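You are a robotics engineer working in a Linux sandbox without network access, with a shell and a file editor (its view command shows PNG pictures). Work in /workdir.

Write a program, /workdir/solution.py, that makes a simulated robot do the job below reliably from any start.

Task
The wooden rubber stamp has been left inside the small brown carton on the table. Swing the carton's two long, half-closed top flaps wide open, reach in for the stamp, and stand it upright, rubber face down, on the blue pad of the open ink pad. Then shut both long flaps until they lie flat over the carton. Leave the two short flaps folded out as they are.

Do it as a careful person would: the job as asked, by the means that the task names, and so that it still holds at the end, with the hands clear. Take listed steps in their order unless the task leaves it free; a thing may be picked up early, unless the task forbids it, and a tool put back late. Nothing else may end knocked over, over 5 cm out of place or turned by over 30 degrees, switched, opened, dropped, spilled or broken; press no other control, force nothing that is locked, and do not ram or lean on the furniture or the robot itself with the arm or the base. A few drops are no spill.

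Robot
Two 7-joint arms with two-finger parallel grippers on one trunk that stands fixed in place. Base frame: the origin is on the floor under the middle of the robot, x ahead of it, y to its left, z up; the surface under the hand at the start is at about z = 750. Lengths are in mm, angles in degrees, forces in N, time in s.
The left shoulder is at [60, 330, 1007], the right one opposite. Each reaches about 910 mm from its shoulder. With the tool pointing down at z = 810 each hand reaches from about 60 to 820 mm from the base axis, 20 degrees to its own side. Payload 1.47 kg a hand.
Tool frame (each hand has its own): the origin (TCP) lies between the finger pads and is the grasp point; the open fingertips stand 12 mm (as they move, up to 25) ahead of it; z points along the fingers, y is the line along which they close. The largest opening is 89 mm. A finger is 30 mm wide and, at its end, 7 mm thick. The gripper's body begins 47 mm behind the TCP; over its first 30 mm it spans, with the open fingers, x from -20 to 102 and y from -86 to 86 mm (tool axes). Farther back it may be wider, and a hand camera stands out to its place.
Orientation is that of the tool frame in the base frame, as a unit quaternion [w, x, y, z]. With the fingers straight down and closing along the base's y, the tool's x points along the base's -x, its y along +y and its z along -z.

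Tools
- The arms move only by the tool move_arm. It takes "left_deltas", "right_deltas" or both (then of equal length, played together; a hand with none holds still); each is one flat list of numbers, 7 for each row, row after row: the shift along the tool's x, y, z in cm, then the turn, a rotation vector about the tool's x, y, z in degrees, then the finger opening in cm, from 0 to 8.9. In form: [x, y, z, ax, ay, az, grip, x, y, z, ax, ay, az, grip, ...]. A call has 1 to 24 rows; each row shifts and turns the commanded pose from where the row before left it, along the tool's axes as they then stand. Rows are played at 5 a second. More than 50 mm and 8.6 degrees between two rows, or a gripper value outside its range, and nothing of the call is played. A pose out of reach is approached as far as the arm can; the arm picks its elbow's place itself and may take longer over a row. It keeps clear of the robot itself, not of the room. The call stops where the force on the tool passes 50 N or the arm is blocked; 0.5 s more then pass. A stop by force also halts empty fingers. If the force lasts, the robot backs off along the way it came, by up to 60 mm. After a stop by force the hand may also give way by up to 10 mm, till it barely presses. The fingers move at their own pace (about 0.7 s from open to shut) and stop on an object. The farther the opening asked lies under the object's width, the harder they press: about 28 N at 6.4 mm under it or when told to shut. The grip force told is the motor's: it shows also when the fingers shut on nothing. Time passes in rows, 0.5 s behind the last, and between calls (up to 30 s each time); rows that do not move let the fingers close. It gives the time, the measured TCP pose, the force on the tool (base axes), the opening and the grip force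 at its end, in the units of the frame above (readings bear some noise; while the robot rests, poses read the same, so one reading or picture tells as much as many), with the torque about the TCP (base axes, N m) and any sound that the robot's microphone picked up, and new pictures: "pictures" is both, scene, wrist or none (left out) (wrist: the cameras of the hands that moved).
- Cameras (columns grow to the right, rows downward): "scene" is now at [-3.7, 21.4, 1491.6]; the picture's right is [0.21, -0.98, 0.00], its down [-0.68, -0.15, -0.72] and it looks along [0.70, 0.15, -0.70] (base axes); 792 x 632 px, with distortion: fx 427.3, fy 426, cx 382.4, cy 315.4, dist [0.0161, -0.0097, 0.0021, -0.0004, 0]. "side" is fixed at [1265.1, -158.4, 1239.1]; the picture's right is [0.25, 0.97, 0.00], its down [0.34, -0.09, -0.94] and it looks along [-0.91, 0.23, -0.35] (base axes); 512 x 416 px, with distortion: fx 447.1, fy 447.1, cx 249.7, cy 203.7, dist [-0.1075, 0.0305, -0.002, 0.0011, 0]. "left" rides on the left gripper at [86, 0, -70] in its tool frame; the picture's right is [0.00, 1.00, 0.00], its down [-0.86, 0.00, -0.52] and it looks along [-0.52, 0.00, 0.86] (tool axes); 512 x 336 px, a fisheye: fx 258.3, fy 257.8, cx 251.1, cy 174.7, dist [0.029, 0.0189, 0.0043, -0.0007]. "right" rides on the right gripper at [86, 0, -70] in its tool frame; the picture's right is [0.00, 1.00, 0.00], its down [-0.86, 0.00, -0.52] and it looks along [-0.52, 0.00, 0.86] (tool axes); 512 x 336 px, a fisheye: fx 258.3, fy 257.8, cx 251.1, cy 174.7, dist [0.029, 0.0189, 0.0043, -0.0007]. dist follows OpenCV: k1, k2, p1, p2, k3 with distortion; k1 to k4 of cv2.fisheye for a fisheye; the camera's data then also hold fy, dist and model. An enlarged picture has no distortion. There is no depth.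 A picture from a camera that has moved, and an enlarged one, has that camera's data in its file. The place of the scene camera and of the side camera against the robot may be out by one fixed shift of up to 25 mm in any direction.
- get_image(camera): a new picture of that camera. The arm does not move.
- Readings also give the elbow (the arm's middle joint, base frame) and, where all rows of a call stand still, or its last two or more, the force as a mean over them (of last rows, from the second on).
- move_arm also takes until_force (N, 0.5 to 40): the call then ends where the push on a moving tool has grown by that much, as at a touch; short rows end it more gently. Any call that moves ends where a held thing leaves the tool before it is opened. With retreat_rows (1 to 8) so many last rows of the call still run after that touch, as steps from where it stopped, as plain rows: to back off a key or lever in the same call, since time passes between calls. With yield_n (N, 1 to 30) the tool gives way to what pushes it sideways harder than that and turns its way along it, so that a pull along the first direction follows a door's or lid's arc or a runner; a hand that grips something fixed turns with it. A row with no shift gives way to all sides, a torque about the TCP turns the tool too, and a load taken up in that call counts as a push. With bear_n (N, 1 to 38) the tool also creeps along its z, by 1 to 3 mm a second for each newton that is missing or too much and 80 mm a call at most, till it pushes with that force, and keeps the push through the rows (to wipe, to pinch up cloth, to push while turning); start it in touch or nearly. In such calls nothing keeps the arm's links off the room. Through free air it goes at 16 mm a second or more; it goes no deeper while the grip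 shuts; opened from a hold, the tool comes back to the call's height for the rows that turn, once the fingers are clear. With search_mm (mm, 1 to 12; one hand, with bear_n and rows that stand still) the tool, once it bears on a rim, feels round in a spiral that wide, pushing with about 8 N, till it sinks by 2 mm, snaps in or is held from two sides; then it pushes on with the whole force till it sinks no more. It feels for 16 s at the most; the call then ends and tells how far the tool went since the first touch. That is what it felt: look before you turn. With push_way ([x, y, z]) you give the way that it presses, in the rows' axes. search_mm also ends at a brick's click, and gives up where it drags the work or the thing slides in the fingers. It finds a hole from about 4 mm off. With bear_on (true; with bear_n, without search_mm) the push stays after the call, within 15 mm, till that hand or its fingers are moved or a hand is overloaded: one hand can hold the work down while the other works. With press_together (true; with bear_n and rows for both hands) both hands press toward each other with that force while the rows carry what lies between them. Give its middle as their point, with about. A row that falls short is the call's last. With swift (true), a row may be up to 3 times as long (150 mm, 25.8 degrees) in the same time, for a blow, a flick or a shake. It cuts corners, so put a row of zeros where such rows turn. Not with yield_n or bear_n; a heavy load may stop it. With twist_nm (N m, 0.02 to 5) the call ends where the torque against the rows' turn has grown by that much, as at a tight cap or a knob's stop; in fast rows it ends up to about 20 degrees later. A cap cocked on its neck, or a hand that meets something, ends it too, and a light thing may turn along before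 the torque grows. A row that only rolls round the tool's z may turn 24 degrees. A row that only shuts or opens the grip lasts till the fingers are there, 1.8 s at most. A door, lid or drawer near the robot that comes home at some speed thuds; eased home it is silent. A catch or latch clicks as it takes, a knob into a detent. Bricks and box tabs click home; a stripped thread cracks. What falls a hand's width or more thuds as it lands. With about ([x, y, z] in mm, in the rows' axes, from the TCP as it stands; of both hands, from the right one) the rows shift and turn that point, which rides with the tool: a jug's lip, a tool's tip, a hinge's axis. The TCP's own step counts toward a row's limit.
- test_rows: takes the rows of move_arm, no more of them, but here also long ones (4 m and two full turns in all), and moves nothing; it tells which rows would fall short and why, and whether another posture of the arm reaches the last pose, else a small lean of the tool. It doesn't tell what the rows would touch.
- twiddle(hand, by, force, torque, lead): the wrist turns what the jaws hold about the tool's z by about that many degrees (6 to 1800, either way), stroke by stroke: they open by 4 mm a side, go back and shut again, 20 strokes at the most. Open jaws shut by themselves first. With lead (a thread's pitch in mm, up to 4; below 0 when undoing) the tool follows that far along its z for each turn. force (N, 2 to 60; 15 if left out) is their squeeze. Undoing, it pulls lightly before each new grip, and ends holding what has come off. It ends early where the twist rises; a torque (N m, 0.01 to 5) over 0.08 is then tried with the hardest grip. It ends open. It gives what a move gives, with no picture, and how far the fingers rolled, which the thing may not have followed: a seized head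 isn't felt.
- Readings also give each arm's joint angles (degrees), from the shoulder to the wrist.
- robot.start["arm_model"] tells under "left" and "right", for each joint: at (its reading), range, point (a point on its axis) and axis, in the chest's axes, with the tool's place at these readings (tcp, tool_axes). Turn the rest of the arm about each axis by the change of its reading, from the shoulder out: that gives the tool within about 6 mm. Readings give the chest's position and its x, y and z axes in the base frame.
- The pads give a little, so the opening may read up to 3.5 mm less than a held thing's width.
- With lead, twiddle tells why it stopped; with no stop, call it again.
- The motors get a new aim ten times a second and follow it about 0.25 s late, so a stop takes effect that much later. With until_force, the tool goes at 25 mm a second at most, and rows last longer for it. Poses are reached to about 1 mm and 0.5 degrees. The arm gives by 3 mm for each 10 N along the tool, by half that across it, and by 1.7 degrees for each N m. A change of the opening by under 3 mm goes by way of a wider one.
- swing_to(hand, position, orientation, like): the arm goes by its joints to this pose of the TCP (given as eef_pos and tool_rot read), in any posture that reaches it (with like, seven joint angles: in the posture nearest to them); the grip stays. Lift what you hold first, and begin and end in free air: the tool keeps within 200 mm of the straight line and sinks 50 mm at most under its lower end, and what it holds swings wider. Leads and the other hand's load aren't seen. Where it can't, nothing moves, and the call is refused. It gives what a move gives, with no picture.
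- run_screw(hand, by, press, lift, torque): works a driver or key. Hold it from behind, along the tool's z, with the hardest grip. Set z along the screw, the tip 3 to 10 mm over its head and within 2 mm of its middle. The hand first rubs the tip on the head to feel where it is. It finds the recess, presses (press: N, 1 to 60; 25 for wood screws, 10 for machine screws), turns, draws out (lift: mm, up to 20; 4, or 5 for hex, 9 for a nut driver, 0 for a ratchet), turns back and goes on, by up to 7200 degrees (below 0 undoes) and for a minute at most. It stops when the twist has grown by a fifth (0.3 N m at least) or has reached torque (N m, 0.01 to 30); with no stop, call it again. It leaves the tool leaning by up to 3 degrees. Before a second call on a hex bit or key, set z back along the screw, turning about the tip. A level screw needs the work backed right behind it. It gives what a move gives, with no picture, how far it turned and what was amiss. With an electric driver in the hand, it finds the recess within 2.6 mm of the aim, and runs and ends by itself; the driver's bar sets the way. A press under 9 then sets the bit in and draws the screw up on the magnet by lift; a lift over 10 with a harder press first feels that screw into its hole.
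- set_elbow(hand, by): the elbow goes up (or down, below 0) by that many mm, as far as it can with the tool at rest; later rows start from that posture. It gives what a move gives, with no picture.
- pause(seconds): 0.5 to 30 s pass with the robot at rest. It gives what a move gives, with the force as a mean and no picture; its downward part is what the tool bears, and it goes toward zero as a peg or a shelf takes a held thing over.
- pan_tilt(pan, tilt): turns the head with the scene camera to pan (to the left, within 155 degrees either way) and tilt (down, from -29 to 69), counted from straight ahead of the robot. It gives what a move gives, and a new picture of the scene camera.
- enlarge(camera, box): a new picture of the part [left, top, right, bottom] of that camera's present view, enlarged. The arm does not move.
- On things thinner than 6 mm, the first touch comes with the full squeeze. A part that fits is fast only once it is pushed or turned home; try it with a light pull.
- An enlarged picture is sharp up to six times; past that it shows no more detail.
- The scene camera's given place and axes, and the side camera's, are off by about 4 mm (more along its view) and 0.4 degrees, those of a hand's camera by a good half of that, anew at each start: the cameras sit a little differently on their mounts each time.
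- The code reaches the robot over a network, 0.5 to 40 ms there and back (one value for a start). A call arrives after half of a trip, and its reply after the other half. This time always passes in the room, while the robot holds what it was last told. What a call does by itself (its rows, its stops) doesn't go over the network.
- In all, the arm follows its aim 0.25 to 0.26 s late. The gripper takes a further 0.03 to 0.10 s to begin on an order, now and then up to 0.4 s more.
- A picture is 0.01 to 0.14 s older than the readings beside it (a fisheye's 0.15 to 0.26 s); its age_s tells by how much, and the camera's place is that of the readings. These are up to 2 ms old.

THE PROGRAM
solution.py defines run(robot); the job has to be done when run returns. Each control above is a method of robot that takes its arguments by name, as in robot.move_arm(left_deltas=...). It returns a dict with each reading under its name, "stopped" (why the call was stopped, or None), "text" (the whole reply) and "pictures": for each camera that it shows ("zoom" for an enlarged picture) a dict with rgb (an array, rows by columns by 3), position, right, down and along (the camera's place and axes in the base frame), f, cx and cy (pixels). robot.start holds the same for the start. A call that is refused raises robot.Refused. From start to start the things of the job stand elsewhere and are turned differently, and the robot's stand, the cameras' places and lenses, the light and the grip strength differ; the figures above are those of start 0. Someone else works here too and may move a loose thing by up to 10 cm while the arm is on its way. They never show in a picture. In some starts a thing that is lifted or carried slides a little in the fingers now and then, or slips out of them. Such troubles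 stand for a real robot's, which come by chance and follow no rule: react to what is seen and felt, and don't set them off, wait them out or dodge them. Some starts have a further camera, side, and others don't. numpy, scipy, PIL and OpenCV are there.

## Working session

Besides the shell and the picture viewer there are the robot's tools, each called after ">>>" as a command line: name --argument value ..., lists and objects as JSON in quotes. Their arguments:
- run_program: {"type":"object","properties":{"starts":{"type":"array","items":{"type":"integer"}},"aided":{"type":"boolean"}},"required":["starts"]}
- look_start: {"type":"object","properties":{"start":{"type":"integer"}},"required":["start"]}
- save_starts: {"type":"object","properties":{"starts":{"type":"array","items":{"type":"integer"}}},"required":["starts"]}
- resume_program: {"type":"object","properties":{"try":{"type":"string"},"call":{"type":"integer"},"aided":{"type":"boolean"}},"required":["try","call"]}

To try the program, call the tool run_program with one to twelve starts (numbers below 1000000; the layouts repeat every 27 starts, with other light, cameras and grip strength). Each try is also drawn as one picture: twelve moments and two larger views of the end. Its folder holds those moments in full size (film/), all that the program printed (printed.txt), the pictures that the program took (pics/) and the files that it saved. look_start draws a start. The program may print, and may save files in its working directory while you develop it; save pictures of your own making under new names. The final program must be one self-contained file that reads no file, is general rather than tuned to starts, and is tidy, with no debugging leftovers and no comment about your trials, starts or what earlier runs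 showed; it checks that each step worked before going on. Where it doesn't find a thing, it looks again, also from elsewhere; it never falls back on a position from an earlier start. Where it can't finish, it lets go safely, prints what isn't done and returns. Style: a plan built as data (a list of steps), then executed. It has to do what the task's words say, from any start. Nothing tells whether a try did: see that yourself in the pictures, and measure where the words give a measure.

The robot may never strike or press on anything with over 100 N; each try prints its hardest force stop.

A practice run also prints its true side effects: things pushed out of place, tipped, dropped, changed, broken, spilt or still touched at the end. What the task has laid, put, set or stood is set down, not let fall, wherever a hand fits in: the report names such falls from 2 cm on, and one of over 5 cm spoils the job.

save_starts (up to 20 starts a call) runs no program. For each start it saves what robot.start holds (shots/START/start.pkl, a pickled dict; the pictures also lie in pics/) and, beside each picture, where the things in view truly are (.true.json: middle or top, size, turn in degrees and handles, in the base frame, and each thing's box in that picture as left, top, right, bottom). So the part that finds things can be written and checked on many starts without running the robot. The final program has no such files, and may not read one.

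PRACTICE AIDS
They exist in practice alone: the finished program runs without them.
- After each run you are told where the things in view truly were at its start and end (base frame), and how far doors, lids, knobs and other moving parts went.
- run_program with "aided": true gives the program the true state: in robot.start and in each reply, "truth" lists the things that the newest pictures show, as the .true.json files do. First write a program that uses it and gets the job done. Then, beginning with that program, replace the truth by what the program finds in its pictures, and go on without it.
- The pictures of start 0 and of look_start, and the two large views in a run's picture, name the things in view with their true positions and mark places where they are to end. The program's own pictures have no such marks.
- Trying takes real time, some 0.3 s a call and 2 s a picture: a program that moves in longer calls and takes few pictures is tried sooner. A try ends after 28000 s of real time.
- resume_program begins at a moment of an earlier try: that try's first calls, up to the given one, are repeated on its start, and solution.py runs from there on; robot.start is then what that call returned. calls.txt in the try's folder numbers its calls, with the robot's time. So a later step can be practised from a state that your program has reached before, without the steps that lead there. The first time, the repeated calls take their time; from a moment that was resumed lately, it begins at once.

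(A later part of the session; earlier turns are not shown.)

```bash
cd /workdir; cat dev/src/4_robot.py; cat dev/src/1_shapes.py
```

```text
# ---------------------------------------------------------------------------------------------
# The robot

MOST_ROWS = 24
# An arm's easy posture: the elbow up, the wrist high in front, the hand's camera looking down.
EASY_JOINTS = (20, -40, -8, 138, -7, 50)
EASY_WRIST = np.array([370.0, 300.0, 1320.0])
LOOKING_DOWN = tool_turn(0, 31)
# How far the elbow may swing aside, and by how much that may lower the forearm.
ELBOW_ASIDE, FOREARM_DIP = 100.0, 30.0


def easy_pose(side, tool):
    """The tool so turned, with the wrist high in front of its shoulder."""
    return moved(tool, EASY_WRIST * (1, side, 1) + WRIST_BEHIND * tool[:3, 2] - place_of(tool))


class Arms:
    """Moves the hands to poses in the base frame and keeps their latest readings."""

    def __init__(self, robot):
        self.robot, self.readings = robot, robot.start
        self.openings = {side: WIDEST for side in HANDS}
        self.bumps = ()

    def pose(self, side):
        w, x, y, z = self.readings[f"{HANDS[side]}_tool_rot"]
        pose = shift(*self.readings[f"{HANDS[side]}_eef_pos"])
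        pose[:3, :3] = Rotation.from_quat([x, y, z, w]).as_matrix()
        return pose

    def width(self, side):
        return self.readings[f"{HANDS[side]}_gripper_width"]

    def boxes(self):
        """Both hands as they stand."""
        return np.concatenate([self.pose(side) @ hand_boxes(self.width(side)) for side in HANDS])

    def _rows(self, side, poses):
        """The argument of move_arm that leads a hand from the first pose through the others."""
        rows = []
        for a, b in zip(poses, poses[1:]):
            offset, turn = difference(a, b)
            rows += [*offset @ a[:3, :3] / 10, *turn, self.openings[side] / 10]
        return {f"{HANDS[side]}_deltas": [float(value) for value in rows]}

    def reaches(self, side, path):
        """Whether the arm can follow the path from its present posture."""
        picks = np.unique(np.linspace(0, len(path) - 1, MOST_ROWS).round().astype(int))
        rows = self._rows(side, [self.pose(side), *np.array(path)[picks]])
        return "short" not in self.robot.test_rows(**rows)["text"]

    def follow(self, paths, stride=40.0, **options):
        """Moves each hand along its path, in step. Returns why they stopped early, or None."""
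        paths = {side: subdivide([self.pose(side), *path, path[-1]], stride, min(7.0, stride / 2))
                 for side, path in paths.items()}
        shares = np.linspace(0, 1, max(map(len, paths.values())))
        for first in range(0, len(shares), MOST_ROWS):
            rows, ends = {}, {}
            for side, path in paths.items():
                part = path[(shares[first:first + MOST_ROWS] * (len(path) - 1)).round().astype(int)]
                rows.update(self._rows(side, [self.pose(side), *part]))
                ends[side] = part[-1]
            self.readings = self.robot.move_arm(**rows, pictures="none", **options)
            if self.readings["stopped"]:
                return self.readings["stopped"]
            if any(differ(end, self.pose(side), 8, 3) for side, end in ends.items()):
                return "the hand fell short of its aim"
        return None

    def move(self, paths, stride=40.0, **options):
        """Follows paths on which nothing is expected to stop the hands."""
        trouble = self.follow(paths, stride, **options)
        if trouble:
            self.bumps += tuple(map(self.pose, paths))
            raise Snag(trouble)

    @contextmanager
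    def reaching_in(self, side, way):
        """Takes the hand in along a way out, and back out from wherever it has got to."""
        def depth(poses):
            return np.linalg.norm(place_of(poses) - place_of(way[-1]), axis=-1)

        try:
            self.move({side: way[-2::-1]}, 20, until_force=5)
            yield
        finally:
            self.follow({side: way[depth(way) <= depth(self.pose(side))]}, 22)

    def feel_along(self, side, path):
        """Follows a path down; the fingers may meet the ground a little before its end."""
        try:
            self.move({side: path}, 10, until_force=4)
        except Snag:
            if differ(self.pose(side), path[-1], KNOB_RADIUS, 5):
                raise
            self.move({side: [moved(self.pose(side), 3 * UP)]})

    def bear_down(self, side, tool):
        """Lowers the hand to about this pose, until it or what it holds bears lightly."""
        self.move({side: [moved(tool, HOVER * UP)]}, 15, until_force=3)
        if not self.follow({side: [moved(tool, -22 * UP)]}, 3, until_force=2.5):
            raise Snag("there was nothing to bear on")

    def grip(self, side, opening):
        """Opens or shuts the fingers where the hand stands."""
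        if opening != self.openings[side]:
            self.openings[side] = opening
            self.follow({side: [self.pose(side)]})

    def twisted(self, side):
        """Whether the arm has wound itself far from its easy posture."""
        joints = self.readings[f"{HANDS[side]}_joint angles"]
        return abs(joints[2]) > 60 or abs(joints[4]) > 90 or joints[5] < 0

    def forearm(self, side):
        """The forearm's axes in those of the tool, as the wrist stands."""
        return forearm_frame(side, *self.readings[f"{HANDS[side]}_joint angles"][-2:])

    def raise_elbow(self, side):
        """Brings the elbow back on top if it has swung aside, to keep the forearm high."""
        elbow, wrist = np.array([self.readings[f"{HANDS[side]}_elbow"], place_of(
            self.pose(side) @ self.forearm(side))]) - SHOULDER * (1, side, 1)
        if abs(elbow @ unit(np.cross(UP, wrist))) > ELBOW_ASIDE:
            with suppress(self.robot.Refused):
                self.readings = self.robot.set_elbow(hand=HANDS[side], by=UPPER_ARM)

    def swing(self, side, tool, roll=0.0):
        """Goes by the joints to a pose high over the table, in the easiest posture for it."""
        x, y, z, w = Rotation.from_matrix(tool[:3, :3]).as_quat().tolist()
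        self.readings = self.robot.swing_to(hand=HANDS[side], position=place_of(tool).tolist(),
                                            orientation=[w, x, y, z], like=[*EASY_JOINTS, roll])
        if self.readings["stopped"]:
            raise Snag(self.readings["stopped"])

    def _crossing(self, side, target, room, parts):
        """The lowest path to the target that rises, passes over all in its way, and sinks."""
        start = self.pose(side)
        for level in np.arange(min(start[2, 3], target[2, 3]), RIM + 320, 15):
            ends = [moved(pose, max(0, level - pose[2, 3]) * UP) for pose in (start, target)]
            tools = subdivide(ends, 15, 8)
            if min(*room.clearance(tools, parts),
                   *room.forearm_clearance(side, moved(tools, -FOREARM_DIP * UP))) >= 18:
                return [*ends, target]
        raise Snag("there is no free way for the hand")

    def _cross(self, side, crossing, room, then):
        """Follows a crossing with the elbow kept on top; sinks only if the forearm has room."""
        start, end, target = crossing
        first, *others = subdivide([start, end], np.inf, 85)
        for leg in ([start, first], *([stop] for stop in others)):
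            self.move({side: leg})
            self.raise_elbow(side)
        ahead = np.array([target, *then])
        free = room.clearance(ahead, self.forearm(side) @ FOREARM_BOXES)
        if free.min() < -10:
            self.bumps += (ahead[free.argmin()],)
            raise Snag(f"the {HANDS[side]} forearm has no room there")
        if differ(end, target, 1, 1):
            self.move({side: [target]})

    def travel(self, side, target, room, load=NO_BOXES, then=()):
        """Goes through free air to the target, in a posture that can also do the path 'then'."""
        def change_posture(turn, roll):
            self.follow({side: self._crossing(side, easy_pose(side, self.pose(side)), room, parts)})
            if self.readings["stopped"]:
                raise Snag(self.readings["stopped"])
            if self.pose(side)[2, 3] > RIM + 160:
                with suppress(self.robot.Refused):
                    self.swing(side, easy_pose(side, turn), roll)

        parts = np.concatenate([hand_boxes(self.width(side)), load])
        if self.twisted(side) and not len(load):
            change_posture(LOOKING_DOWN, 0.0)
        for roll in (0.0, 140.0, -140.0, None):
            path = self._crossing(side, target, room, parts)
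            if self.reaches(side, [*path, *then]):
                return self._cross(side, path, room, then)
            if roll is None:
                self.bumps += (target,)
                raise Snag(f"the {HANDS[side]} arm can't reach there")
            change_posture(target, roll)


class Cameras:
    """Takes pictures, and works out where a hand must be for its camera to see a place."""

    def __init__(self, robot, arms):
        self.robot, self.arms = robot, arms
        self.first = {name: View(picture, arms.boxes())
                      for name, picture in robot.start["pictures"].items()}
        self.mounts = {side: np.linalg.inv(arms.pose(side)) @ self.first[name].pose
                       for side, name in HANDS.items()}

    def from_hands(self, sides=tuple(HANDS)):
        """New wide pictures from the hands."""
        return [View(self.robot.get_image(camera=name)["pictures"][name], self.arms.boxes())
                for name in map(HANDS.get, sides)]

    def from_head(self, pan, tilt):
        """A new picture from the head, turned so."""
        reply = self.robot.pan_tilt(pan=pan, tilt=tilt)
        return View(reply["pictures"]["scene"], self.arms.boxes())

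    def close_up(self, side, points):
        """An enlarged picture of the part of a hand camera's view that holds the points."""
        lens = self.first[HANDS[side]]
        here = self.arms.pose(side) @ self.mounts[side]
        pixels = lens.project(carry(lens.pose @ np.linalg.inv(here), points.reshape(-1, 3)))
        low = pixels.min(0).clip(0, lens.size - 60)
        high = pixels.max(0).clip(low + 60, lens.size)
        reply = self.robot.enlarge(camera=HANDS[side], box=[int(v) for v in (*low, *high)])
        return View(reply["pictures"]["zoom"], self.arms.boxes())


"""Open the carton, stand its rubber stamp on the ink pad, and shut the carton again.

Lengths are in mm and angles in degrees. A pose is a 4 x 4 matrix in the base frame. A box is
the 4 x 4 matrix that maps the cube [-1, 1]^3 onto it. The plan is the list PLAN at the end.
"""
from contextlib import contextmanager, suppress
from dataclasses import dataclass, replace
from functools import cached_property, partial
from itertools import chain, dropwhile, product
from operator import itemgetter
from typing import Callable

import cv2
import numpy as np
from scipy import ndimage
from scipy.spatial.transform import Rotation


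class Snag(Exception):
    """An attempt went wrong in a way that a fresh look and another attempt may mend."""


class NotFound(Snag):
    """A thing has been sought from all lookouts in vain."""


# ---------------------------------------------------------------------------------------------
# Geometry

def grid(*ranges):
    """All combinations of one value from each range, one to a row."""
    return np.array(list(product(*ranges)), float)


UP = np.array([0.0, 0.0, 1.0])
CORNERS = grid((-1, 1), (-1, 1), (-1, 1))
NO_BOXES = np.zeros((0, 4, 4))


def spin(axis, angle):
    """The poses that are turned by the given angles about a coordinate axis."""
    angle = np.radians(np.asarray(angle, float))
    i, j = {"x": (1, 2), "y": (2, 0), "z": (0, 1)}[axis]
    poses = np.tile(np.eye(4), angle.shape + (1, 1))
    poses[..., i, i] = poses[..., j, j] = np.cos(angle)
    poses[..., j, i] = np.sin(angle)
    poses[..., i, j] = -np.sin(angle)
    return poses


def shift(x, y, z):
    """The poses that are shifted by the given lengths."""
    offset = np.stack(np.broadcast_arrays(x, y, z), -1)
    poses = np.tile(np.eye(4), offset.shape[:-1] + (1, 1))
    poses[..., :3, 3] = offset
    return poses


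def place_of(poses):
    return poses[..., :3, 3]


def moved(poses, offset):
    """The poses shifted along the base axes."""
    return shift(*np.moveaxis(np.asarray(offset, float), -1, 0)) @ poses


def carry(poses, points):
    """The points (n, 3), given in each of the poses' own axes, in the base frame."""
    return points @ np.swapaxes(poses[..., :3, :3], -1, -2) + poses[..., None, :3, 3]


def within(frame, points, half):
    """Which points lie over the rectangle with these half sizes in the frame's x and y."""
    return (np.abs(carry(np.linalg.inv(frame), points)[..., :2]) < half).all(-1)


def unit(vectors):
    return vectors / np.maximum(np.linalg.norm(vectors, axis=-1, keepdims=True), 1e-9)


def heading_of(vectors):
    return np.degrees(np.arctan2(vectors[..., 1], vectors[..., 0]))


def wrap(angle, period=360.0):
    return (angle + period / 2) % period - period / 2


def difference(a, b):
    """The shift (base axes) and the turn (a's axes) that lead from pose a to pose b."""
    turn = Rotation.from_matrix(a[:3, :3].T @ b[:3, :3]).as_rotvec(degrees=True)
    return place_of(b) - place_of(a), turn


def differ(a, b, length, angle):
    """Whether two poses lie farther apart than that length or that angle."""
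    offset, turn = difference(a, b)
    return np.linalg.norm(offset) > length or np.linalg.norm(turn) > angle


def subdivide(path, stride, twist):
    """The poses along a path, after its first, no more than stride and twist apart."""
    poses = []
    for a, b in zip(path, path[1:]):
        offset, turn = difference(a, b)
        count = max(1, int(np.ceil(max(np.linalg.norm(offset) / stride,
                                       np.linalg.norm(turn) / twist))))
        for share in np.arange(1, count + 1) / count:
            pose = moved(a, offset * share)
            pose[:3, :3] = a[:3, :3] @ Rotation.from_rotvec(turn * share, degrees=True).as_matrix()
            poses.append(pose)
    return np.array(poses)


def box(xs, ys, zs):
    """The box with these limits along the three axes."""
    limits = np.array([xs, ys, zs], float)
    return shift(*limits.mean(1)) @ np.diag([*np.ptp(limits, axis=1) / 2, 1.0])


def bounds_of(boxes, sweeps=0.0):
    """The least and the greatest coordinates that boxes reach, moving by the sweeps."""
    half = np.abs(boxes[..., :3, :3]) @ np.ones(3) + np.abs(sweeps) / 2
    return place_of(boxes) + sweeps / 2 - half, place_of(boxes) + sweeps / 2 + half


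def separation(a, b, sweeps=0.0):
    """How far the boxes a, moving by the sweeps, stay from the boxes b; below 0 on overlap."""
    a, b = np.broadcast_arrays(a, b)
    half_way = np.broadcast_to(sweeps / 2, place_of(a).shape)
    edges = np.concatenate([a[..., :3, :3], b[..., :3, :3], half_way[..., None]], -1)
    directions, (first, second) = unit(np.swapaxes(edges, -1, -2)), np.triu_indices(7, 1)
    normals = np.cross(directions[..., first, :], directions[..., second, :])
    normals = unit(np.where(np.linalg.norm(normals, axis=-1, keepdims=True) < 1e-3, UP, normals))
    between = np.abs(normals @ (place_of(a) + half_way - place_of(b))[..., None])[..., 0]
    return (between - np.abs(normals @ edges).sum(-1)).max(-1)


# ---------------------------------------------------------------------------------------------
# The shapes of the things and of the hand

TABLE = 750.0
LEFT, RIGHT = 1, -1
HANDS = {LEFT: "left", RIGHT: "right"}

CARTON_LENGTH, CARTON_WIDTH, CARTON_HEIGHT, CARD = 250.0, 180.0, 130.0, 4.0
FLAP_DEPTH, SHORT_FLAP_DEPTH, FLAP_LIMIT = 88.0, 80.0, 170.0
CARTON_HALF = np.array([CARTON_LENGTH, CARTON_WIDTH]) / 2
RIM = TABLE + CARTON_HEIGHT
LONG_FLAP = box((-CARTON_LENGTH / 2, CARTON_LENGTH / 2), (-FLAP_DEPTH, 0), (0, CARD))
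# Where the long flaps, and all four flaps, stand in the list of a carton's boxes.
FLAP_INDEX = {LEFT: -2, RIGHT: -1}
ALL_FLAPS = [-2, -1, 3, 6]

# The stamp's own axes: the origin in the middle of the rubber face, x along it, z up the handle.
STAMP_BLOCK = box((-30.5, 30.5), (-14.5, 14.5), (4, 17.5))
STAMP_FACE = box((-28.5, 28.5), (-12.5, 12.5), (0, 4))
KNOB_HEIGHT, KNOB_RADIUS, KNOB_TAPER = 56.0, 15.5, 0.39
NECK_HEIGHT, NECK_RADIUS = 34.0, 7.8
STAMP_BOXES = np.array([STAMP_BLOCK, STAMP_FACE, box((-14, 14), (-14, 14), (17, 71))])


def lying(axis, angle):
    """The pose of a stamp that is tipped about one of its axes, with its knob on the ground."""
    return shift(0, 0, KNOB_RADIUS) @ spin(axis, angle) @ shift(0, 0, -KNOB_HEIGHT)


# How the stamp rests on level ground: upright, on its side, on its end.
POSTURES = [np.eye(4), lying("x", 89.5), lying("y", 111.5)]
# How it lies across the ink pad's rim: with its knob on the pad, with its knob on the table.
PROPPED = [lying("x", 71), lying("x", 108)]

# The ink pad's own axes: the origin in the middle of the blue top, x along it.
PAD_HALF = np.array([50.0, 31.0])
PAD_TOP = TABLE + 14.0
PAD_CASE = box((-55, 55), (-36, 36), (TABLE - PAD_TOP, 0))


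def knob_of(stamp):
    return place_of(stamp @ shift(0, 0, KNOB_HEIGHT))


def middle_of(stamp):
    return place_of(stamp @ shift(0, 0, 30))


def hinge_frame(side):
    """A long flap's hinge in the carton's axes, with x along it and y pointing outward."""
    return spin("z", 90 - 90 * side) @ shift(0, CARTON_WIDTH / 2, CARTON_HEIGHT)


def carton_body():
    """The floor, the walls and the folded-out short flaps in the carton's axes."""
    u, v = CARTON_LENGTH / 2, CARTON_WIDTH / 2
    long_wall = box((-u, u), (v - CARD, v), (0, CARTON_HEIGHT))
    short_wall = box((u - CARD, u), (-v, v), (0, CARTON_HEIGHT - 5))
    short_flap = (shift(u, 0, CARTON_HEIGHT - 5) @ spin("y", FLAP_LIMIT)
                  @ box((-SHORT_FLAP_DEPTH, 0), (CARD - v, v - CARD), (0, CARD)))
    half = np.array([long_wall, short_wall, short_flap])
    return np.array([box((-u, u), (-v, v), (0, CARD)), *half, *spin("z", 180) @ half])


CARTON_BODY = carton_body()


def carton_frames(values):
    """The axes of body, left flap and right flap, for rows of x, y, yaw and the flaps' angles."""
    x, y, yaw, left, right = np.moveaxis(np.asarray(values, float), -1, 0)
    frame = shift(x, y, TABLE) @ spin("z", yaw)
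    return frame, *(frame @ hinge_frame(side) @ spin("x", -angle)
                    for side, angle in ((LEFT, left), (RIGHT, right)))


def carton_boxes(values):
    """The boxes of the body, followed by those of the left and the right flap."""
    frame, *flaps = carton_frames(values)
    body = frame[..., None, :, :] @ CARTON_BODY
    return np.concatenate([body, np.stack(flaps, -3) @ LONG_FLAP], -3)


@dataclass(frozen=True)
class Carton:
    """Where the carton stands, and how far its long flaps are open (0 is shut)."""
    x: float
    y: float
    yaw: float
    left: float
    right: float

    @property
    def values(self):
        return np.array([self.x, self.y, self.yaw, self.left, self.right])

    @property
    def frame(self):
        return shift(self.x, self.y, TABLE) @ spin("z", self.yaw)

    @property
    def boxes(self):
        return carton_boxes(self.values)

    @property
    def grounds(self):
        """The floor and the open flaps, as rectangles (frame, half sizes) that can bear a thing."""
        grounds = [(self.frame @ shift(0, 0, CARD), CARTON_HALF)]
        for slab in self.boxes[ALL_FLAPS]:
            half = np.linalg.norm(slab[:3, :3], axis=0)
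            underside = slab @ np.diag([*1 / half, 1]) @ spin("x", 180) @ shift(0, 0, half[2])
            if underside[2, 2] > 0.9:
                grounds.append((underside, half[:2] + KNOB_RADIUS))
        return grounds

    def angle(self, side):
        return getattr(self, HANDS[side])

    def with_angle(self, side, angle):
        return replace(self, **{HANDS[side]: angle})

    def flap_frame(self, side, angle):
        """Axes in which the flap lies along -y from its hinge, with z out of its outer face."""
        return self.frame @ hinge_frame(side) @ spin("x", -angle)


# The hand's largest opening, and how many of its boxes are the pads and the fingers.
WIDEST, FINGER_BOXES = 89.0, 4


def hand_boxes(opening):
    """The hand in the tool's axes: pads and fingers first, then linkage, body, camera, wrist."""
    def at_opening(values):
        return np.interp(opening, (0, 35, 55, WIDEST), values)

    inner, tip = opening / 2, at_opening((25, 25, 22.5, 12))
    knuckle_y, knuckle_z = at_opening((52, 68, 76, 87)), at_opening((-38, -47, -54, -68))
    halves = [box((-16, 16), (inner, inner + 7), (tip - 41, tip)),
              box((-11, 11), (inner + 6, inner + 14), (tip - 41, tip - 10)),
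              box((-14, 14), (inner, (inner + 16 + knuckle_y) / 2), (-60, tip - 42)),
              box((-8, 8), (inner, knuckle_y), (-95, (tip - 46 + knuckle_z) / 2))]
    return np.array([*(spin("z", turn) @ half for half in halves for turn in (0, 180)),
                     box((-23, 30), (-53, 53), (-85, -47)),
                     box((-39, 39), (-53, 53), (-160, -85)),
                     box((-57, -33), (-14, 14), (-121, -82)),
                     box((30, 85), (-7, 7), (-130, -88)),
                     box((72, 111), (-15, 15), (-101, -66)),
                     box((-48, 48), (-48, 48), (-295, -160))])


def tool_turn(heading, tilt):
    """The tool leaning from straight down toward a heading; above 0 the camera is on top."""
    return spin("z", heading) @ spin("y", -np.asarray(tilt, float)) @ spin("x", 180)
```

```bash
cd /workdir; wc runs/042_start42/log.txt runs/042_start36/log.txt; cat runs/042_start42/printed.txt | head -30; grep -n -i -E "reach|snag|slip" runs/042_start42/log.txt | cut -c1-220 | head -40; cat dev/aid.py | head -120
```

```text
  275  6545 30423 runs/042_start42/log.txt
  274  5848 27068 runs/042_start36/log.txt
  549 12393 57491 total
stand the stamp on the ink pad: stopped in row 12 (left hand): the held thing left the tool; the commanded pose is now the measured one
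stand the stamp on the ink pad: the right arm can't reach there
stand the stamp on the ink pad: the right arm can't reach there
stand the stamp on the ink pad: the right arm can't reach there
stand the stamp on the ink pad: the right arm can't reach there
stand the stamp on the ink pad: the right arm can't reach there
stand the stamp on the ink pad: the right arm can't reach there
stand the stamp on the ink pad: stopped (right hand): the held thing left the tool; the commanded pose is now the measured one
Done.
130:  test: right hand would fall short: row 2, 3, 4, 5, 6, 7 (row 2: joint 7 at its end (1 is at the shoulder); short by 4.0 mm and 4.0 degrees; another posture of the arm reaches the last pose)
133:  test: right hand would fall short: row 2, 3, 4, 5, 6, 7 (row 2: joint 7 at its end (1 is at the shoulder); short by 8.0 mm and 4.0 degrees; another posture of the arm reaches the last pose)
136:  test: right hand would fall short: row 2, 3, 4, 5, 6, 7 (row 2: joint 7 at its end (1 is at the shoulder); short by 29.0 mm and 0.0 degrees; another posture of the arm reaches the last pose)
139:  test: right hand would fall short: row 2, 3, 4, 5, 6, 7 (row 2: joint 7 at its end (1 is at the shoulder); short by 29.0 mm and 0.0 degrees; another posture of the arm reaches the last pose)
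140:>> stand the stamp on the ink pad: the right arm can't reach there
141:  test: right hand would fall short: row 2, 3, 4, 5, 6, 7 (row 2: joint 7 at its end (1 is at the shoulder); short by 29.0 mm and 0.0 degrees; another posture of the arm reaches the last pose)
144:  test: right hand would fall short: row 2, 3, 4, 5, 6, 7 (row 2: joint 7 at its end (1 is at the shoulder); short by 29.0 mm and 0.0 degrees; another posture of the arm reaches the last pose)
147:  test: right hand would fall short: row 2, 3, 4, 5, 6, 7 (row 2: joint 7 at its end (1 is at the shoulder); short by 29.0 mm and 0.0 degrees; another posture of the arm reaches the last pose)
150:  test: right hand would fall short: row 2, 3, 4, 5, 6, 7 (row 2: joint 7 at its end (1 is at the shoulder); short by 29.0 mm and 0.0 degrees; another posture of the arm reaches the last pose)
151:>> stand the stamp on the ink pad: the right arm can't reach there
152:  test: right hand would fall short: row 2, 3, 4, 5, 6, 7 (row 2: joint 7 at its end (1 is at the shoulder); short by 29.0 mm and 0.0 degrees; another posture of the arm reaches the last pose)
155:  test: right hand would fall short: row 2, 3, 4, 5, 6, 7 (row 2: joint 7 at its end (1 is at the shoulder); short by 29.0 mm and 0.0 degrees; another posture of the arm reaches the last pose)
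158:  test: right hand would fall short: row 2, 3, 4, 5, 6, 7 (row 2: joint 7 at its end (1 is at the shoulder); short by 29.0 mm and 0.0 degrees; another posture of the arm reaches the last pose)
161:  test: right hand would fall short: row 2, 3, 4, 5, 6, 7 (row 2: joint 7 at its end (1 is at the shoulder); short by 29.0 mm and 0.0 degrees; another posture of the arm reaches the last pose)
162:>> stand the stamp on the ink pad: the right arm can't reach there
163:  test: right hand would fall short: row 2, 3, 4, 5, 6, 7 (row 2: joint 7 at its end (1 is at the shoulder); short by 29.0 mm and 0.0 degrees; another posture of the arm reaches the last pose)
166:  test: right hand would fall short: row 2, 3, 4, 5, 6, 7 (row 2: joint 7 at its end (1 is at the shoulder); short by 29.0 mm and 0.0 degrees; another posture of the arm reaches the last pose)
169:  test: right hand would fall short: row 2, 3, 4, 5, 6, 7 (row 2: joint 7 at its end (1 is at the shoulder); short by 29.0 mm and 0.0 degrees; another posture of the arm reaches the last pose)
172:  test: right hand would fall short: row 2, 3, 4, 5, 6, 7 (row 2: joint 7 at its end (1 is at the shoulder); short by 29.0 mm and 0.0 degrees; another posture of the arm reaches the last pose)
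173:>> stand the stamp on the ink pad: the right arm can't reach there
174:  test: right hand would fall short: row 2, 3, 4, 5, 6, 7 (row 2: joint 7 at its end (1 is at the shoulder); short by 29.0 mm and 0.0 degrees; another posture of the arm reaches the last pose)
177:  test: right hand would fall short: row 2, 3, 4, 5, 6, 7 (row 2: joint 7 at its end (1 is at the shoulder); short by 29.0 mm and 0.0 degrees; another posture of the arm reaches the last pose)
180:  test: right hand would fall short: row 2, 3, 4, 5, 6, 7 (row 2: joint 7 at its end (1 is at the shoulder); short by 29.0 mm and 0.0 degrees; another posture of the arm reaches the last pose)
183:  test: right hand would fall short: row 2, 3, 4, 5, 6, 7 (row 2: joint 7 at its end (1 is at the shoulder); short by 29.0 mm and 0.0 degrees; another posture of the arm reaches the last pose)
184:>> stand the stamp on the ink pad: the right arm can't reach there
185:  test: right hand would fall short: row 2, 3, 4, 5, 6, 7 (row 2: joint 7 at its end (1 is at the shoulder); short by 29.0 mm and 0.0 degrees; another posture of the arm reaches the last pose)
188:  test: right hand would fall short: row 2, 3, 4, 5, 6, 7 (row 2: joint 7 at its end (1 is at the shoulder); short by 29.0 mm and 0.0 degrees; another posture of the arm reaches the last pose)
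191:  test: right hand would fall short: row 2, 3, 4, 5, 6, 7 (row 2: joint 7 at its end (1 is at the shoulder); short by 29.0 mm and 0.0 degrees; another posture of the arm reaches the last pose)
194:  test: right hand would fall short: row 2, 3, 4, 5, 6, 7 (row 2: joint 7 at its end (1 is at the shoulder); short by 29.0 mm and 0.0 degrees; another posture of the arm reaches the last pose)
195:>> stand the stamp on the ink pad: the right arm can't reach there
196:  test: right hand would fall short: row 2, 3, 4, 5, 6, 7 (row 2: joint 7 at its end (1 is at the shoulder); short by 29.0 mm and 0.0 degrees; another posture of the arm reaches the last pose)
219:  test: right hand would fall short: row 2, 3, 4, 5, 6, 7 (row 2: joint 7 at its end (1 is at the shoulder); short by 27.0 mm and 12.0 degrees; another posture of the arm reaches the last pose)
231:  test: right hand would fall short: row 2, 3 (row 2: joint 7 at its end (1 is at the shoulder); short by 178.0 mm and 88.0 degrees; another posture of the arm reaches the last pose)
# ---- development aid (never part of the final program)
import pickle, time, traceback
np.set_printoptions(precision=1, suppress=True, linewidth=250)
LIMIT = 650
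_LOG = open('log.txt', 'w'); _EV = []; _T = {}; _S = {'n': 0, 'clock': 0, 'moves': []}
def _say(*a): print(*a, file=_LOG, flush=True)
def _note(d):
    for t in d.get('truth') or []:
        _T[t['name'] + ('T' if 'top' in t else '')] = dict(t, n=_S['n'])
    if 'clock' in d: _S['clock'] = d['clock']
    if 'left_eef_pos' in d: _S['last'] = d
def _tcarton():
    if 'small carton back flap' not in _T or 'small carton front flap' not in _T: return None
    b, f = _T['small carton back flap'], _T['small carton front flap']
    k = b if b['n'] >= f['n'] else f; s = 1 if k is b else -1
    ax = np.array(k['axis']); yaw = wrap(heading_of(ax), 180)
    c = np.array(k['pivot']) - s * 90 * spin('z', yaw)[:3, 1]
    return Carton(c[0], c[1], yaw, b['now'], f['now'])
def _tpad():
    if 'ink padT' not in _T: return None
    return shift(*_T['ink padT']['top']) @ spin('z', _T['ink padT']['yaw'])
def _tstamp():
    t = _T.get('rubber stamp')
    if not t: return None
    k = np.array(t['handles'][0]); z = unit(k - np.array(t['centre']))
    if t.get('tilt', 0) < 1: z = UP
    x = spin('z', t['yaw'])[:3, 0]; x = unit(x - (x @ z) * z)
    p = shift(*(k - KNOB_HEIGHT * z)); p[:3, :3] = np.column_stack([x, np.cross(z, x), z]); return p
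def _desc(t):
    a = t[:3, 2]; return '%s h%d t%d' % (t[:3, 3].round().astype(int), heading_of(t[:3, 0] + a), np.degrees(np.arccos(-a[2].clip(-1, 1))))
class _Proxy:
    def __init__(s, r): s._r = r; s.start = r.start; s.Refused = r.Refused; _note(r.start)
    def __getattr__(s, name):
        def call(**kw):
            before = {k: v for k, v in _T.items()}
            if _S['n'] > LIMIT: raise RuntimeError('call limit')
            try: d = getattr(s._r, name)(**kw)
            except s._r.Refused as e: _say('  REFUSED', name, e); raise
            _S['n'] += 1; _note(d)
            if name == 'test_rows':
                if 'short' in d['text']: _say('  test:', d['text'][:200])
            elif 'left_eef_pos' in d:
                h = kw.get('hand') or ('left' if 'left_deltas' in kw else 'right')
                w, x, y, z = d[h + '_tool_rot']; p = shift(*d[h + '_eef_pos']); p[:3, :3] = Rotation.from_quat([x, y, z, w]).as_matrix()
                extra = ''
                st = _T.get('rubber stamp')
                if st and st['n'] == _S['n'] and np.linalg.norm(np.array(st['handles'][0]) - p[:3, 3]) < 30:
                    l = np.linalg.inv(p) @ _tstamp(); extra = ' knob%s ax%s tilt %s' % (knob_of(l), (l[:3, 2] * 100).round(), st.get('tilt'))
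                snd = [l for l in d['text'].splitlines() if 'sound' in l or 'heard' in l]
                _say(' ', _S['n'], '%.0fs' % d['clock'], name[:5], h[0], _desc(p), 'w%.1f' % d[h + '_gripper_width'], 'g%.0f' % d[h + '_grip_force'], 'F%.1f' % np.linalg.norm(d[h + '_ft_force']),
                     'J', np.round(d[h + '_joint angles']).astype(int), 'e%d' % d[h + '_elbow'][2], (d['stopped'] or '')[:90] + extra, *snd)
            for k in ('rubber stamp', 'ink padT', 'small carton back flap'):
                key = {'rubber stamp': 'centre', 'ink padT': 'top'}.get(k, 'pivot')
                if k in before and np.linalg.norm(np.subtract(before[k][key], _T[k][key])) > 4 and not (k == 'rubber stamp' and _S.get('job') and _S['job'].holder):
                    _say('  MOVED', k, before[k][key], _T[k][key], _T[k].get('yaw'), _T[k].get('tilt'), 'since', before[k]['n'])
            return d
        return call
def _plain(a):
    if isinstance(a, View):
        pic = dict(a.picture); pic['rgb'] = cv2.imencode('.png', pic['rgb'])[1]
        return {'view': pic, 'fg': a.foreground}
    if isinstance(a, Carton): return {'carton': a.values}
    if isinstance(a, (list, tuple)): return [_plain(x) for x in a]
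    return a
def _perr(r, t):
    if r is None or t is None: return 'None' if r is None else 'no truth'
    o = min((difference(t, r @ spin('z', a)) for a in (0, 180)), key=lambda e: np.linalg.norm(e[1]))
    return '%s %s' % o
def _wrap(name, truth):
    real = globals()[name]
    def f(*a):
        t0 = time.process_time(); r = r0 = real(*a); t = truth(); dt = time.process_time() - t0
        q = ''
        if name == 'find_stamp': q, r = 'q%.2f' % r0[0], r0[1]
        _EV.append({'fn': name, 'n': _S['n'], 'args': _plain(a), 'result': _plain(r), 'truth': _plain(t), 'raw': dict(_T)})
        if name == 'fit_carton': err = (r and t and r.values - t.values, t and t.values) if t else r and r.values
        else: err = _perr(r, t) if t is not None else (None if r is None else _desc(r))
        _say(' ', name, len(_EV) - 1, 'err', err, q, '%.1fs' % dt)
        return r0
    globals()[name] = f
_wrap('fit_carton', _tcarton); _wrap('fit_pad', _tpad); _wrap('find_stamp', _tstamp); _wrap('track_stamp', _tstamp); _wrap('fit_held_stamp', _tstamp)
_print = print
def print(*a, **k):
    if 'file' in k: return _print(*a, **k)
    _say('>>', *a); _print(*a)
_carry_out, _run = carry_out, run
def carry_out(step, job, **a):
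    _S['job'] = job; _say('==', step.goal); return _carry_out(step, job, **a)
def run(robot):
    try: _run(_Proxy(robot))
    except Exception:
        _say(traceback.format_exc()); _print(traceback.format_exc()[-600:])
    finally:
        job = _S.get('job')
        pickle.dump({'ev': _EV, 'tops': job and job.heights.tops, 'bare': job and job.heights.bare}, open('ev.pkl', 'wb'))
        c = _tcarton(); _say('END', _S['clock'], c and c.values, _T.get('rubber stamp'), _T.get('ink padT'), 'cpu %.0f' % time.process_time(), 'rss', __import__('resource').getrusage(0).ru_maxrss >> 10)
```

```bash
cd /workdir; sed -n '108,143p;195,235p' runs/042_start42/log.txt | cut -c1-150
```

```text
  142 248s move_ l [530  85 932] h34 t9 w30.3 g27 F0.4 J [ 44  11 -14 112  -7  54  69] e1284  knob[-2.   0.3 13.9] ax[-96.  22. -16.] tilt 89
  144 250s move_ l [562 220 932] h-13 t9 w30.3 g28 F0.5 J [ 30   4 -18 121   2  45  -3] e1294  knob[-1.9  0.3 13.8] ax[-96.  23. -17.] tilt 89
  145 255s move_ l [562 222 829] h-13 t9 w30.3 g28 F0.7 J [ 28  15 -15 127   9  29  -8] e1276  knob[-1.4  0.7 12.9] ax[-95.  24. -21.] tilt 89
  fit_held_stamp 27 err [ 0.5 -0.5  0.2] [-4.2  0.8  0.2]  0.7s
  147 258s move_ l [564 219 798] h-13 t7 w30.3 g28 F0.6 J [ 29  20 -16 125  13  28 -10] e1267  knob[-1.5  0.1 13.3] ax[-96.  23. -18.] tilt 87
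  148 260s move_ l [565 220 779] h-13 t8 w30.3 g28 F1.1 J [ 28  23 -15 125  14  25 -11] e1256 stopped in row 9 (left hand): the force on the tool chan
  149 261s move_ l [564 220 779] h-13 t8 w51.5 g0 F0.7 J [ 28  22 -15 126  14  25 -11] e1256  knob[-1.2  0.8 13.1] ax[-94.  27. -18.] tilt 89
  150 264s move_ l [564 220 934] h-13 t9 w51.5 g0 F0.6 J [ 30   4 -19 121   3  46  -4] e1294 
  152 266s move_ l [551 220 950] h0 t30 w51.5 g0 F1.1 J [ 27  -8 -15 140 -26  19  34] e1301 
  153 267s move_ l [551 220 950] h0 t30 w89.0 g0 F0.7 J [ 27  -8 -14 140 -26  19  35] e1301 
  find_stamp 28 err [ 1.4 -0.5  1.8] [-2.4  2.3  0.1] q0.49 1.7s
  fit_pad 29 err [-0.8  3.1  0. ] [0.  0.  0.5]  0.2s
  156 275s move_ l [ 553  491 1098] h-2 t32 w89.0 g0 F1.1 J [ 37 -21 -54 118   3  47 -18] e1293 
  158 279s move_ r [564 222 948] h0 t44 w88.8 g0 F1.4 J [ 40  44  25  72 -68  57  89] e1183 
  159 281s move_ r [562 221 932] h0 t44 w88.8 g0 F1.5 J [ 40  44  24  74 -69  56  91] e1184 
  160 282s move_ r [562 221 932] h0 t44 w48.3 g0 F0.5 J [ 40  44  24  74 -69  56  91] e1184 
  track_stamp 30 err [ 2.  -0.9  1.8] [-2.4  3.   0.1]  0.1s
  162 287s move_ r [561 220 827] h0 t44 w48.3 g0 F1.0 J [ 43  52  19  75 -75  50 101] e1145 
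  track_stamp 31 err [ 2.2 -1.4  1.8] [-2.4  3.   0.1]  0.3s
  164 290s move_ r [563 220 780] h0 t44 w48.3 g0 F0.7 J [ 43  58  19  73 -79  48 105] e1120  knob[-8.2  0.8 11.8] ax[-68.   4. -74.] tilt 89
  165 292s move_ r [563 220 780] h0 t44 w30.4 g28 F0.6 J [ 43  58  19  73 -79  48 105] e1121  knob[-7.7 -0.1 12.5] ax[-68.  -1. -74.] tilt 89
  166 294s move_ r [562 221 933] h0 t44 w30.4 g28 F0.4 J [ 41  44  23  74 -68  56  91] e1185  knob[-8.3  0.2 12. ] ax[-71.  -1. -70.] tilt 89
  test: right hand would fall short: row 2, 3, 4, 5, 6, 7 (row 2: joint 7 at its end (1 is at the shoulder); short by 4.0 mm and 4.0 degrees; another 
  168 299s move_ r [ 542 -300 1143] h0 t44 w30.4 g28 F0.3 J [ 17 -29 -11 135 -17  30  16] e1285  knob[-8.7  0.2 12.4] ax[-71.  -1. -70.] tilt 89
  REFUSED swing_to it found no way there; nothing moved
  test: right hand would fall short: row 2, 3, 4, 5, 6, 7 (row 2: joint 7 at its end (1 is at the shoulder); short by 8.0 mm and 4.0 degrees; another 
  170 300s move_ r [ 544 -298 1144] h0 t44 w30.4 g28 F1.3 J [ 17 -29 -11 134 -17  30  16] e1288  knob[-7.8 -0.3 12.5] ax[-68.  -1. -74.] tilt 89
  171 304s swing r [ 544 -284 1145] h-70 t45 w30.4 g28 F1.2 J [-10 -29  14 135  15  29 168] e1288  knob[-7.6  0.1 12.3] ax[-67.  -1. -74.] tilt 4
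  test: right hand would fall short: row 2, 3, 4, 5, 6, 7 (row 2: joint 7 at its end (1 is at the shoulder); short by 29.0 mm and 0.0 degrees; another
  173 305s move_ r [ 544 -285 1146] h-66 t45 w30.4 g28 F0.5 J [-12 -29  15 134  17  29 167] e1288  knob[-7.7  0.4 11.8] ax[-64.  -0. -77.] tilt 4
  REFUSED swing_to it found no way there; nothing moved
  test: right hand would fall short: row 2, 3, 4, 5, 6, 7 (row 2: joint 7 at its end (1 is at the shoulder); short by 29.0 mm and 0.0 degrees; another
>> stand the stamp on the ink pad: the right arm can't reach there
  test: right hand would fall short: row 2, 3, 4, 5, 6, 7 (row 2: joint 7 at its end (1 is at the shoulder); short by 29.0 mm and 0.0 degrees; another
  176 307s move_ r [ 545 -284 1146] h-66 t45 w30.4 g28 F1.2 J [-14 -29  17 134  18  30 166] e1286  knob[-7.8  0.1 12.1] ax[-64.  -0. -77.] tilt 4
  REFUSED swing_to it found no way there; nothing moved
>> stand the stamp on the ink pad: the right arm can't reach there
  test: right hand would fall short: row 2, 3, 4, 5, 6, 7 (row 2: joint 7 at its end (1 is at the shoulder); short by 29.0 mm and 0.0 degrees; another
  216 332s move_ r [ 545 -284 1146] h-66 t45 w0.2 g21 F0.9 J [-13 -29  16 134  17  30 167] e1286  heard: thud
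  217 333s swing r [ 545 -284 1146] h-66 t45 w0.2 g22 F1.3 J [-13 -29  16 134  17  30 167] e1286 stopped (right hand): the held thing left the tool; t
>> stand the stamp on the ink pad: stopped (right hand): the held thing left the tool; the commanded pose is now the measured one
  219 336s move_ r [ 546 -285 1053] h-90 t21 w0.2 g22 F1.1 J [ -4 -14   8 125   5  47 116] e1303 
  220 338s move_ r [ 546 -286  959] h-59 t19 w0.2 g22 F1.5 J [  0   0  12 121 -22  55  85] e1300 
  221 340s move_ r [ 546 -287  959] h-59 t19 w88.7 g0 F1.6 J [  0   0  12 121 -22  55  84] e1300 
  find_stamp 32 err [ 1.1  0.3 -1. ] [-0.5  0.1  0. ] q0.39 1.8s
  fit_pad 33 err None  0.1s
  224 344s move_ r [ 554 -245 1099] h2 t33 w88.7 g0 F1.0 J [ 12 -19  -4 127   5  39   9] e1300 
  226 348s move_ l [598 115 947] h-29 t31 w89.0 g0 F1.0 J [ 54   7 -33 125  23  19 -27] e1294 
  fit_pad 34 err [-1.8  2.1  0. ] [0.  0.  0.9]  0.1s
  229 366s move_ l [ 553   68 1097] h-2 t32 w89.0 g0 F0.4 J [ 64  -9 -32 116 -19  40  45] e1302 
  231 368s move_ r [ 580 -294  931] h-8 t29 w88.7 g0 F1.5 J [  2  -2   2 137 -20  17  30] e1300 
  232 369s move_ r [ 580 -294  931] h-8 t29 w47.4 g0 F0.7 J [  2  -2   2 137 -20  17  30] e1300 
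  track_stamp 35 err [ 1.1  0.8 -1. ] [-0.5  0.1  0. ]  0.2s
  234 374s move_ r [ 584 -294  829] h-8 t29 w47.4 g0 F1.1 J [  9  14 -10 136 -50   2  58] e1280 
  track_stamp 36 err [ 1.2  0.9 -1. ] [-0.5  0.9  0. ]  0.3s
  236 378s move_ r [ 582 -295  780] h-8 t29 w47.4 g0 F0.6 J [ 27  25 -31 133 -63  -9  74] e1257  knob[-4.9 -0.2 13.9] ax[-87.  -1. -49.] tilt 89
  237 379s move_ r [ 581 -295  780] h-8 t29 w30.3 g28 F0.6 J [ 27  25 -31 133 -63  -9  74] e1257  knob[-4.6 -0.3 13.8] ax[-85.  -1. -53.] tilt 89
  238 381s move_ r [ 582 -292  933] h-8 t29 w30.3 g28 F0.7 J [  3  -2   2 136 -21  18  32] e1299  knob[-5.  -0.5 13.7] ax[-84.   0. -54.] tilt 89
  240 385s move_ l [ 553  383 1098] h-2 t32 w89.0 g0 F1.5 J [ 54 -34 -54 125 -24  46  13] e1265 
  241 386s set_e l [ 553  383 1098] h-2 t32 w89.0 g0 F1.4 J [ 12 -20 -21 126  10  43 -12] e1301 
  test: right hand would fall short: row 2, 3, 4, 5, 6, 7 (row 2: joint 7 at its end (1 is at the shoulder); short by 27.0 mm and 12.0 degrees; anothe
  243 388s move_ r [ 488 -320 1104] h-8 t29 w30.3 g28 F0.9 J [  6 -32  -2 134 -10  48  18] e1284  knob[-4.9 -0.2 14.2] ax[-84.   0. -54.] tilt 86
  244 393s swing r [ 584 -314 1197] h-2 t60 w30.3 g28 F0.3 J [  56  -36  -43  128  -70   32 -124] e1265  knob[-4.6 -0.1 13.3] ax[-79.  -5. -62.] tilt 
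  246 396s move_ r [ 616  102 1006] h-2 t59 w30.3 g28 F0.3 J [ 65  27 -24  96 -67  36 -79] e1248  knob[-4.1  0.4 13.7] ax[-81. -10. -58.] tilt 9
  247 397s move_ r [619  98 978] h-2 t60 w30.3 g28 F0.6 J [ 65  29 -24  96 -70  35 -75] e1237  knob[-3.2 -0.4 13.7] ax[-78. -11. -62.] tilt 9
  248 402s move_ r [618  97 874] h-2 t60 w30.3 g28 F1.0 J [ 67  40 -28  97 -79  29 -58] e1201  knob[-3.5 -0.2 13.4] ax[-78. -16. -61.] tilt 10
  fit_held_stamp 37 err [-0.6 -2.7 -1.1] [ 2.9  2.5 -3.9]  0.7s
  fit_pad 38 err [2.7 0.3 0. ] [0.  0.  0.3]  0.2s
  250 405s move_ r [616 100 841] h-35 t55 w30.3 g28 F0.9 J [ 63  43 -23  94 -71  30 -72] e1187  knob[-4.2 -0.3 13.6] ax[-81. -12. -57.] tilt 1
  251 407s move_ r [618 101 825] h-34 t55 w30.3 g27 F0.8 J [ 63  45 -23  93 -72  30 -70] e1177 stopped in row 8 (right hand): the force on the tool ch
  252 408s move_ r [617 101 825] h-35 t55 w52.0 g0 F0.5 J [ 63  45 -23  93 -72  30 -70] e1178  knob[-4.3 -0.4 14.3] ax[-81. -12. -57.] tilt 0
  253 411s move_ r [617 100 978] h-2 t60 w52.0 g0 F1.1 J [ 65  29 -24  96 -70  35 -74] e1241 
  test: right hand would fall short: row 2, 3 (row 2: joint 7 at its end (1 is at the shoulder); short by 178.0 mm and 88.0 degrees; another posture o
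  255 414s move_ r [ 581 -318 1195] h-2 t60 w52.0 g0 F1.2 J [  56  -37  -43  129  -71   33 -124] e1266 
  256 418s swing r [ 497 -261 1112] h2 t32 w52.0 g0 F1.1 J [ 14 -31  -6 134   2  44  10] e1282 
  258 419s move_ r [ 554 -245 1098] h2 t32 w52.0 g0 F0.4 J [ 16 -19  -7 128   4  39   9] e1297 
  259 421s move_ r [ 554 -245 1098] h2 t32 w89.2 g0 F0.7 J [ 16 -19  -7 128   4  39   9] e1297 
```

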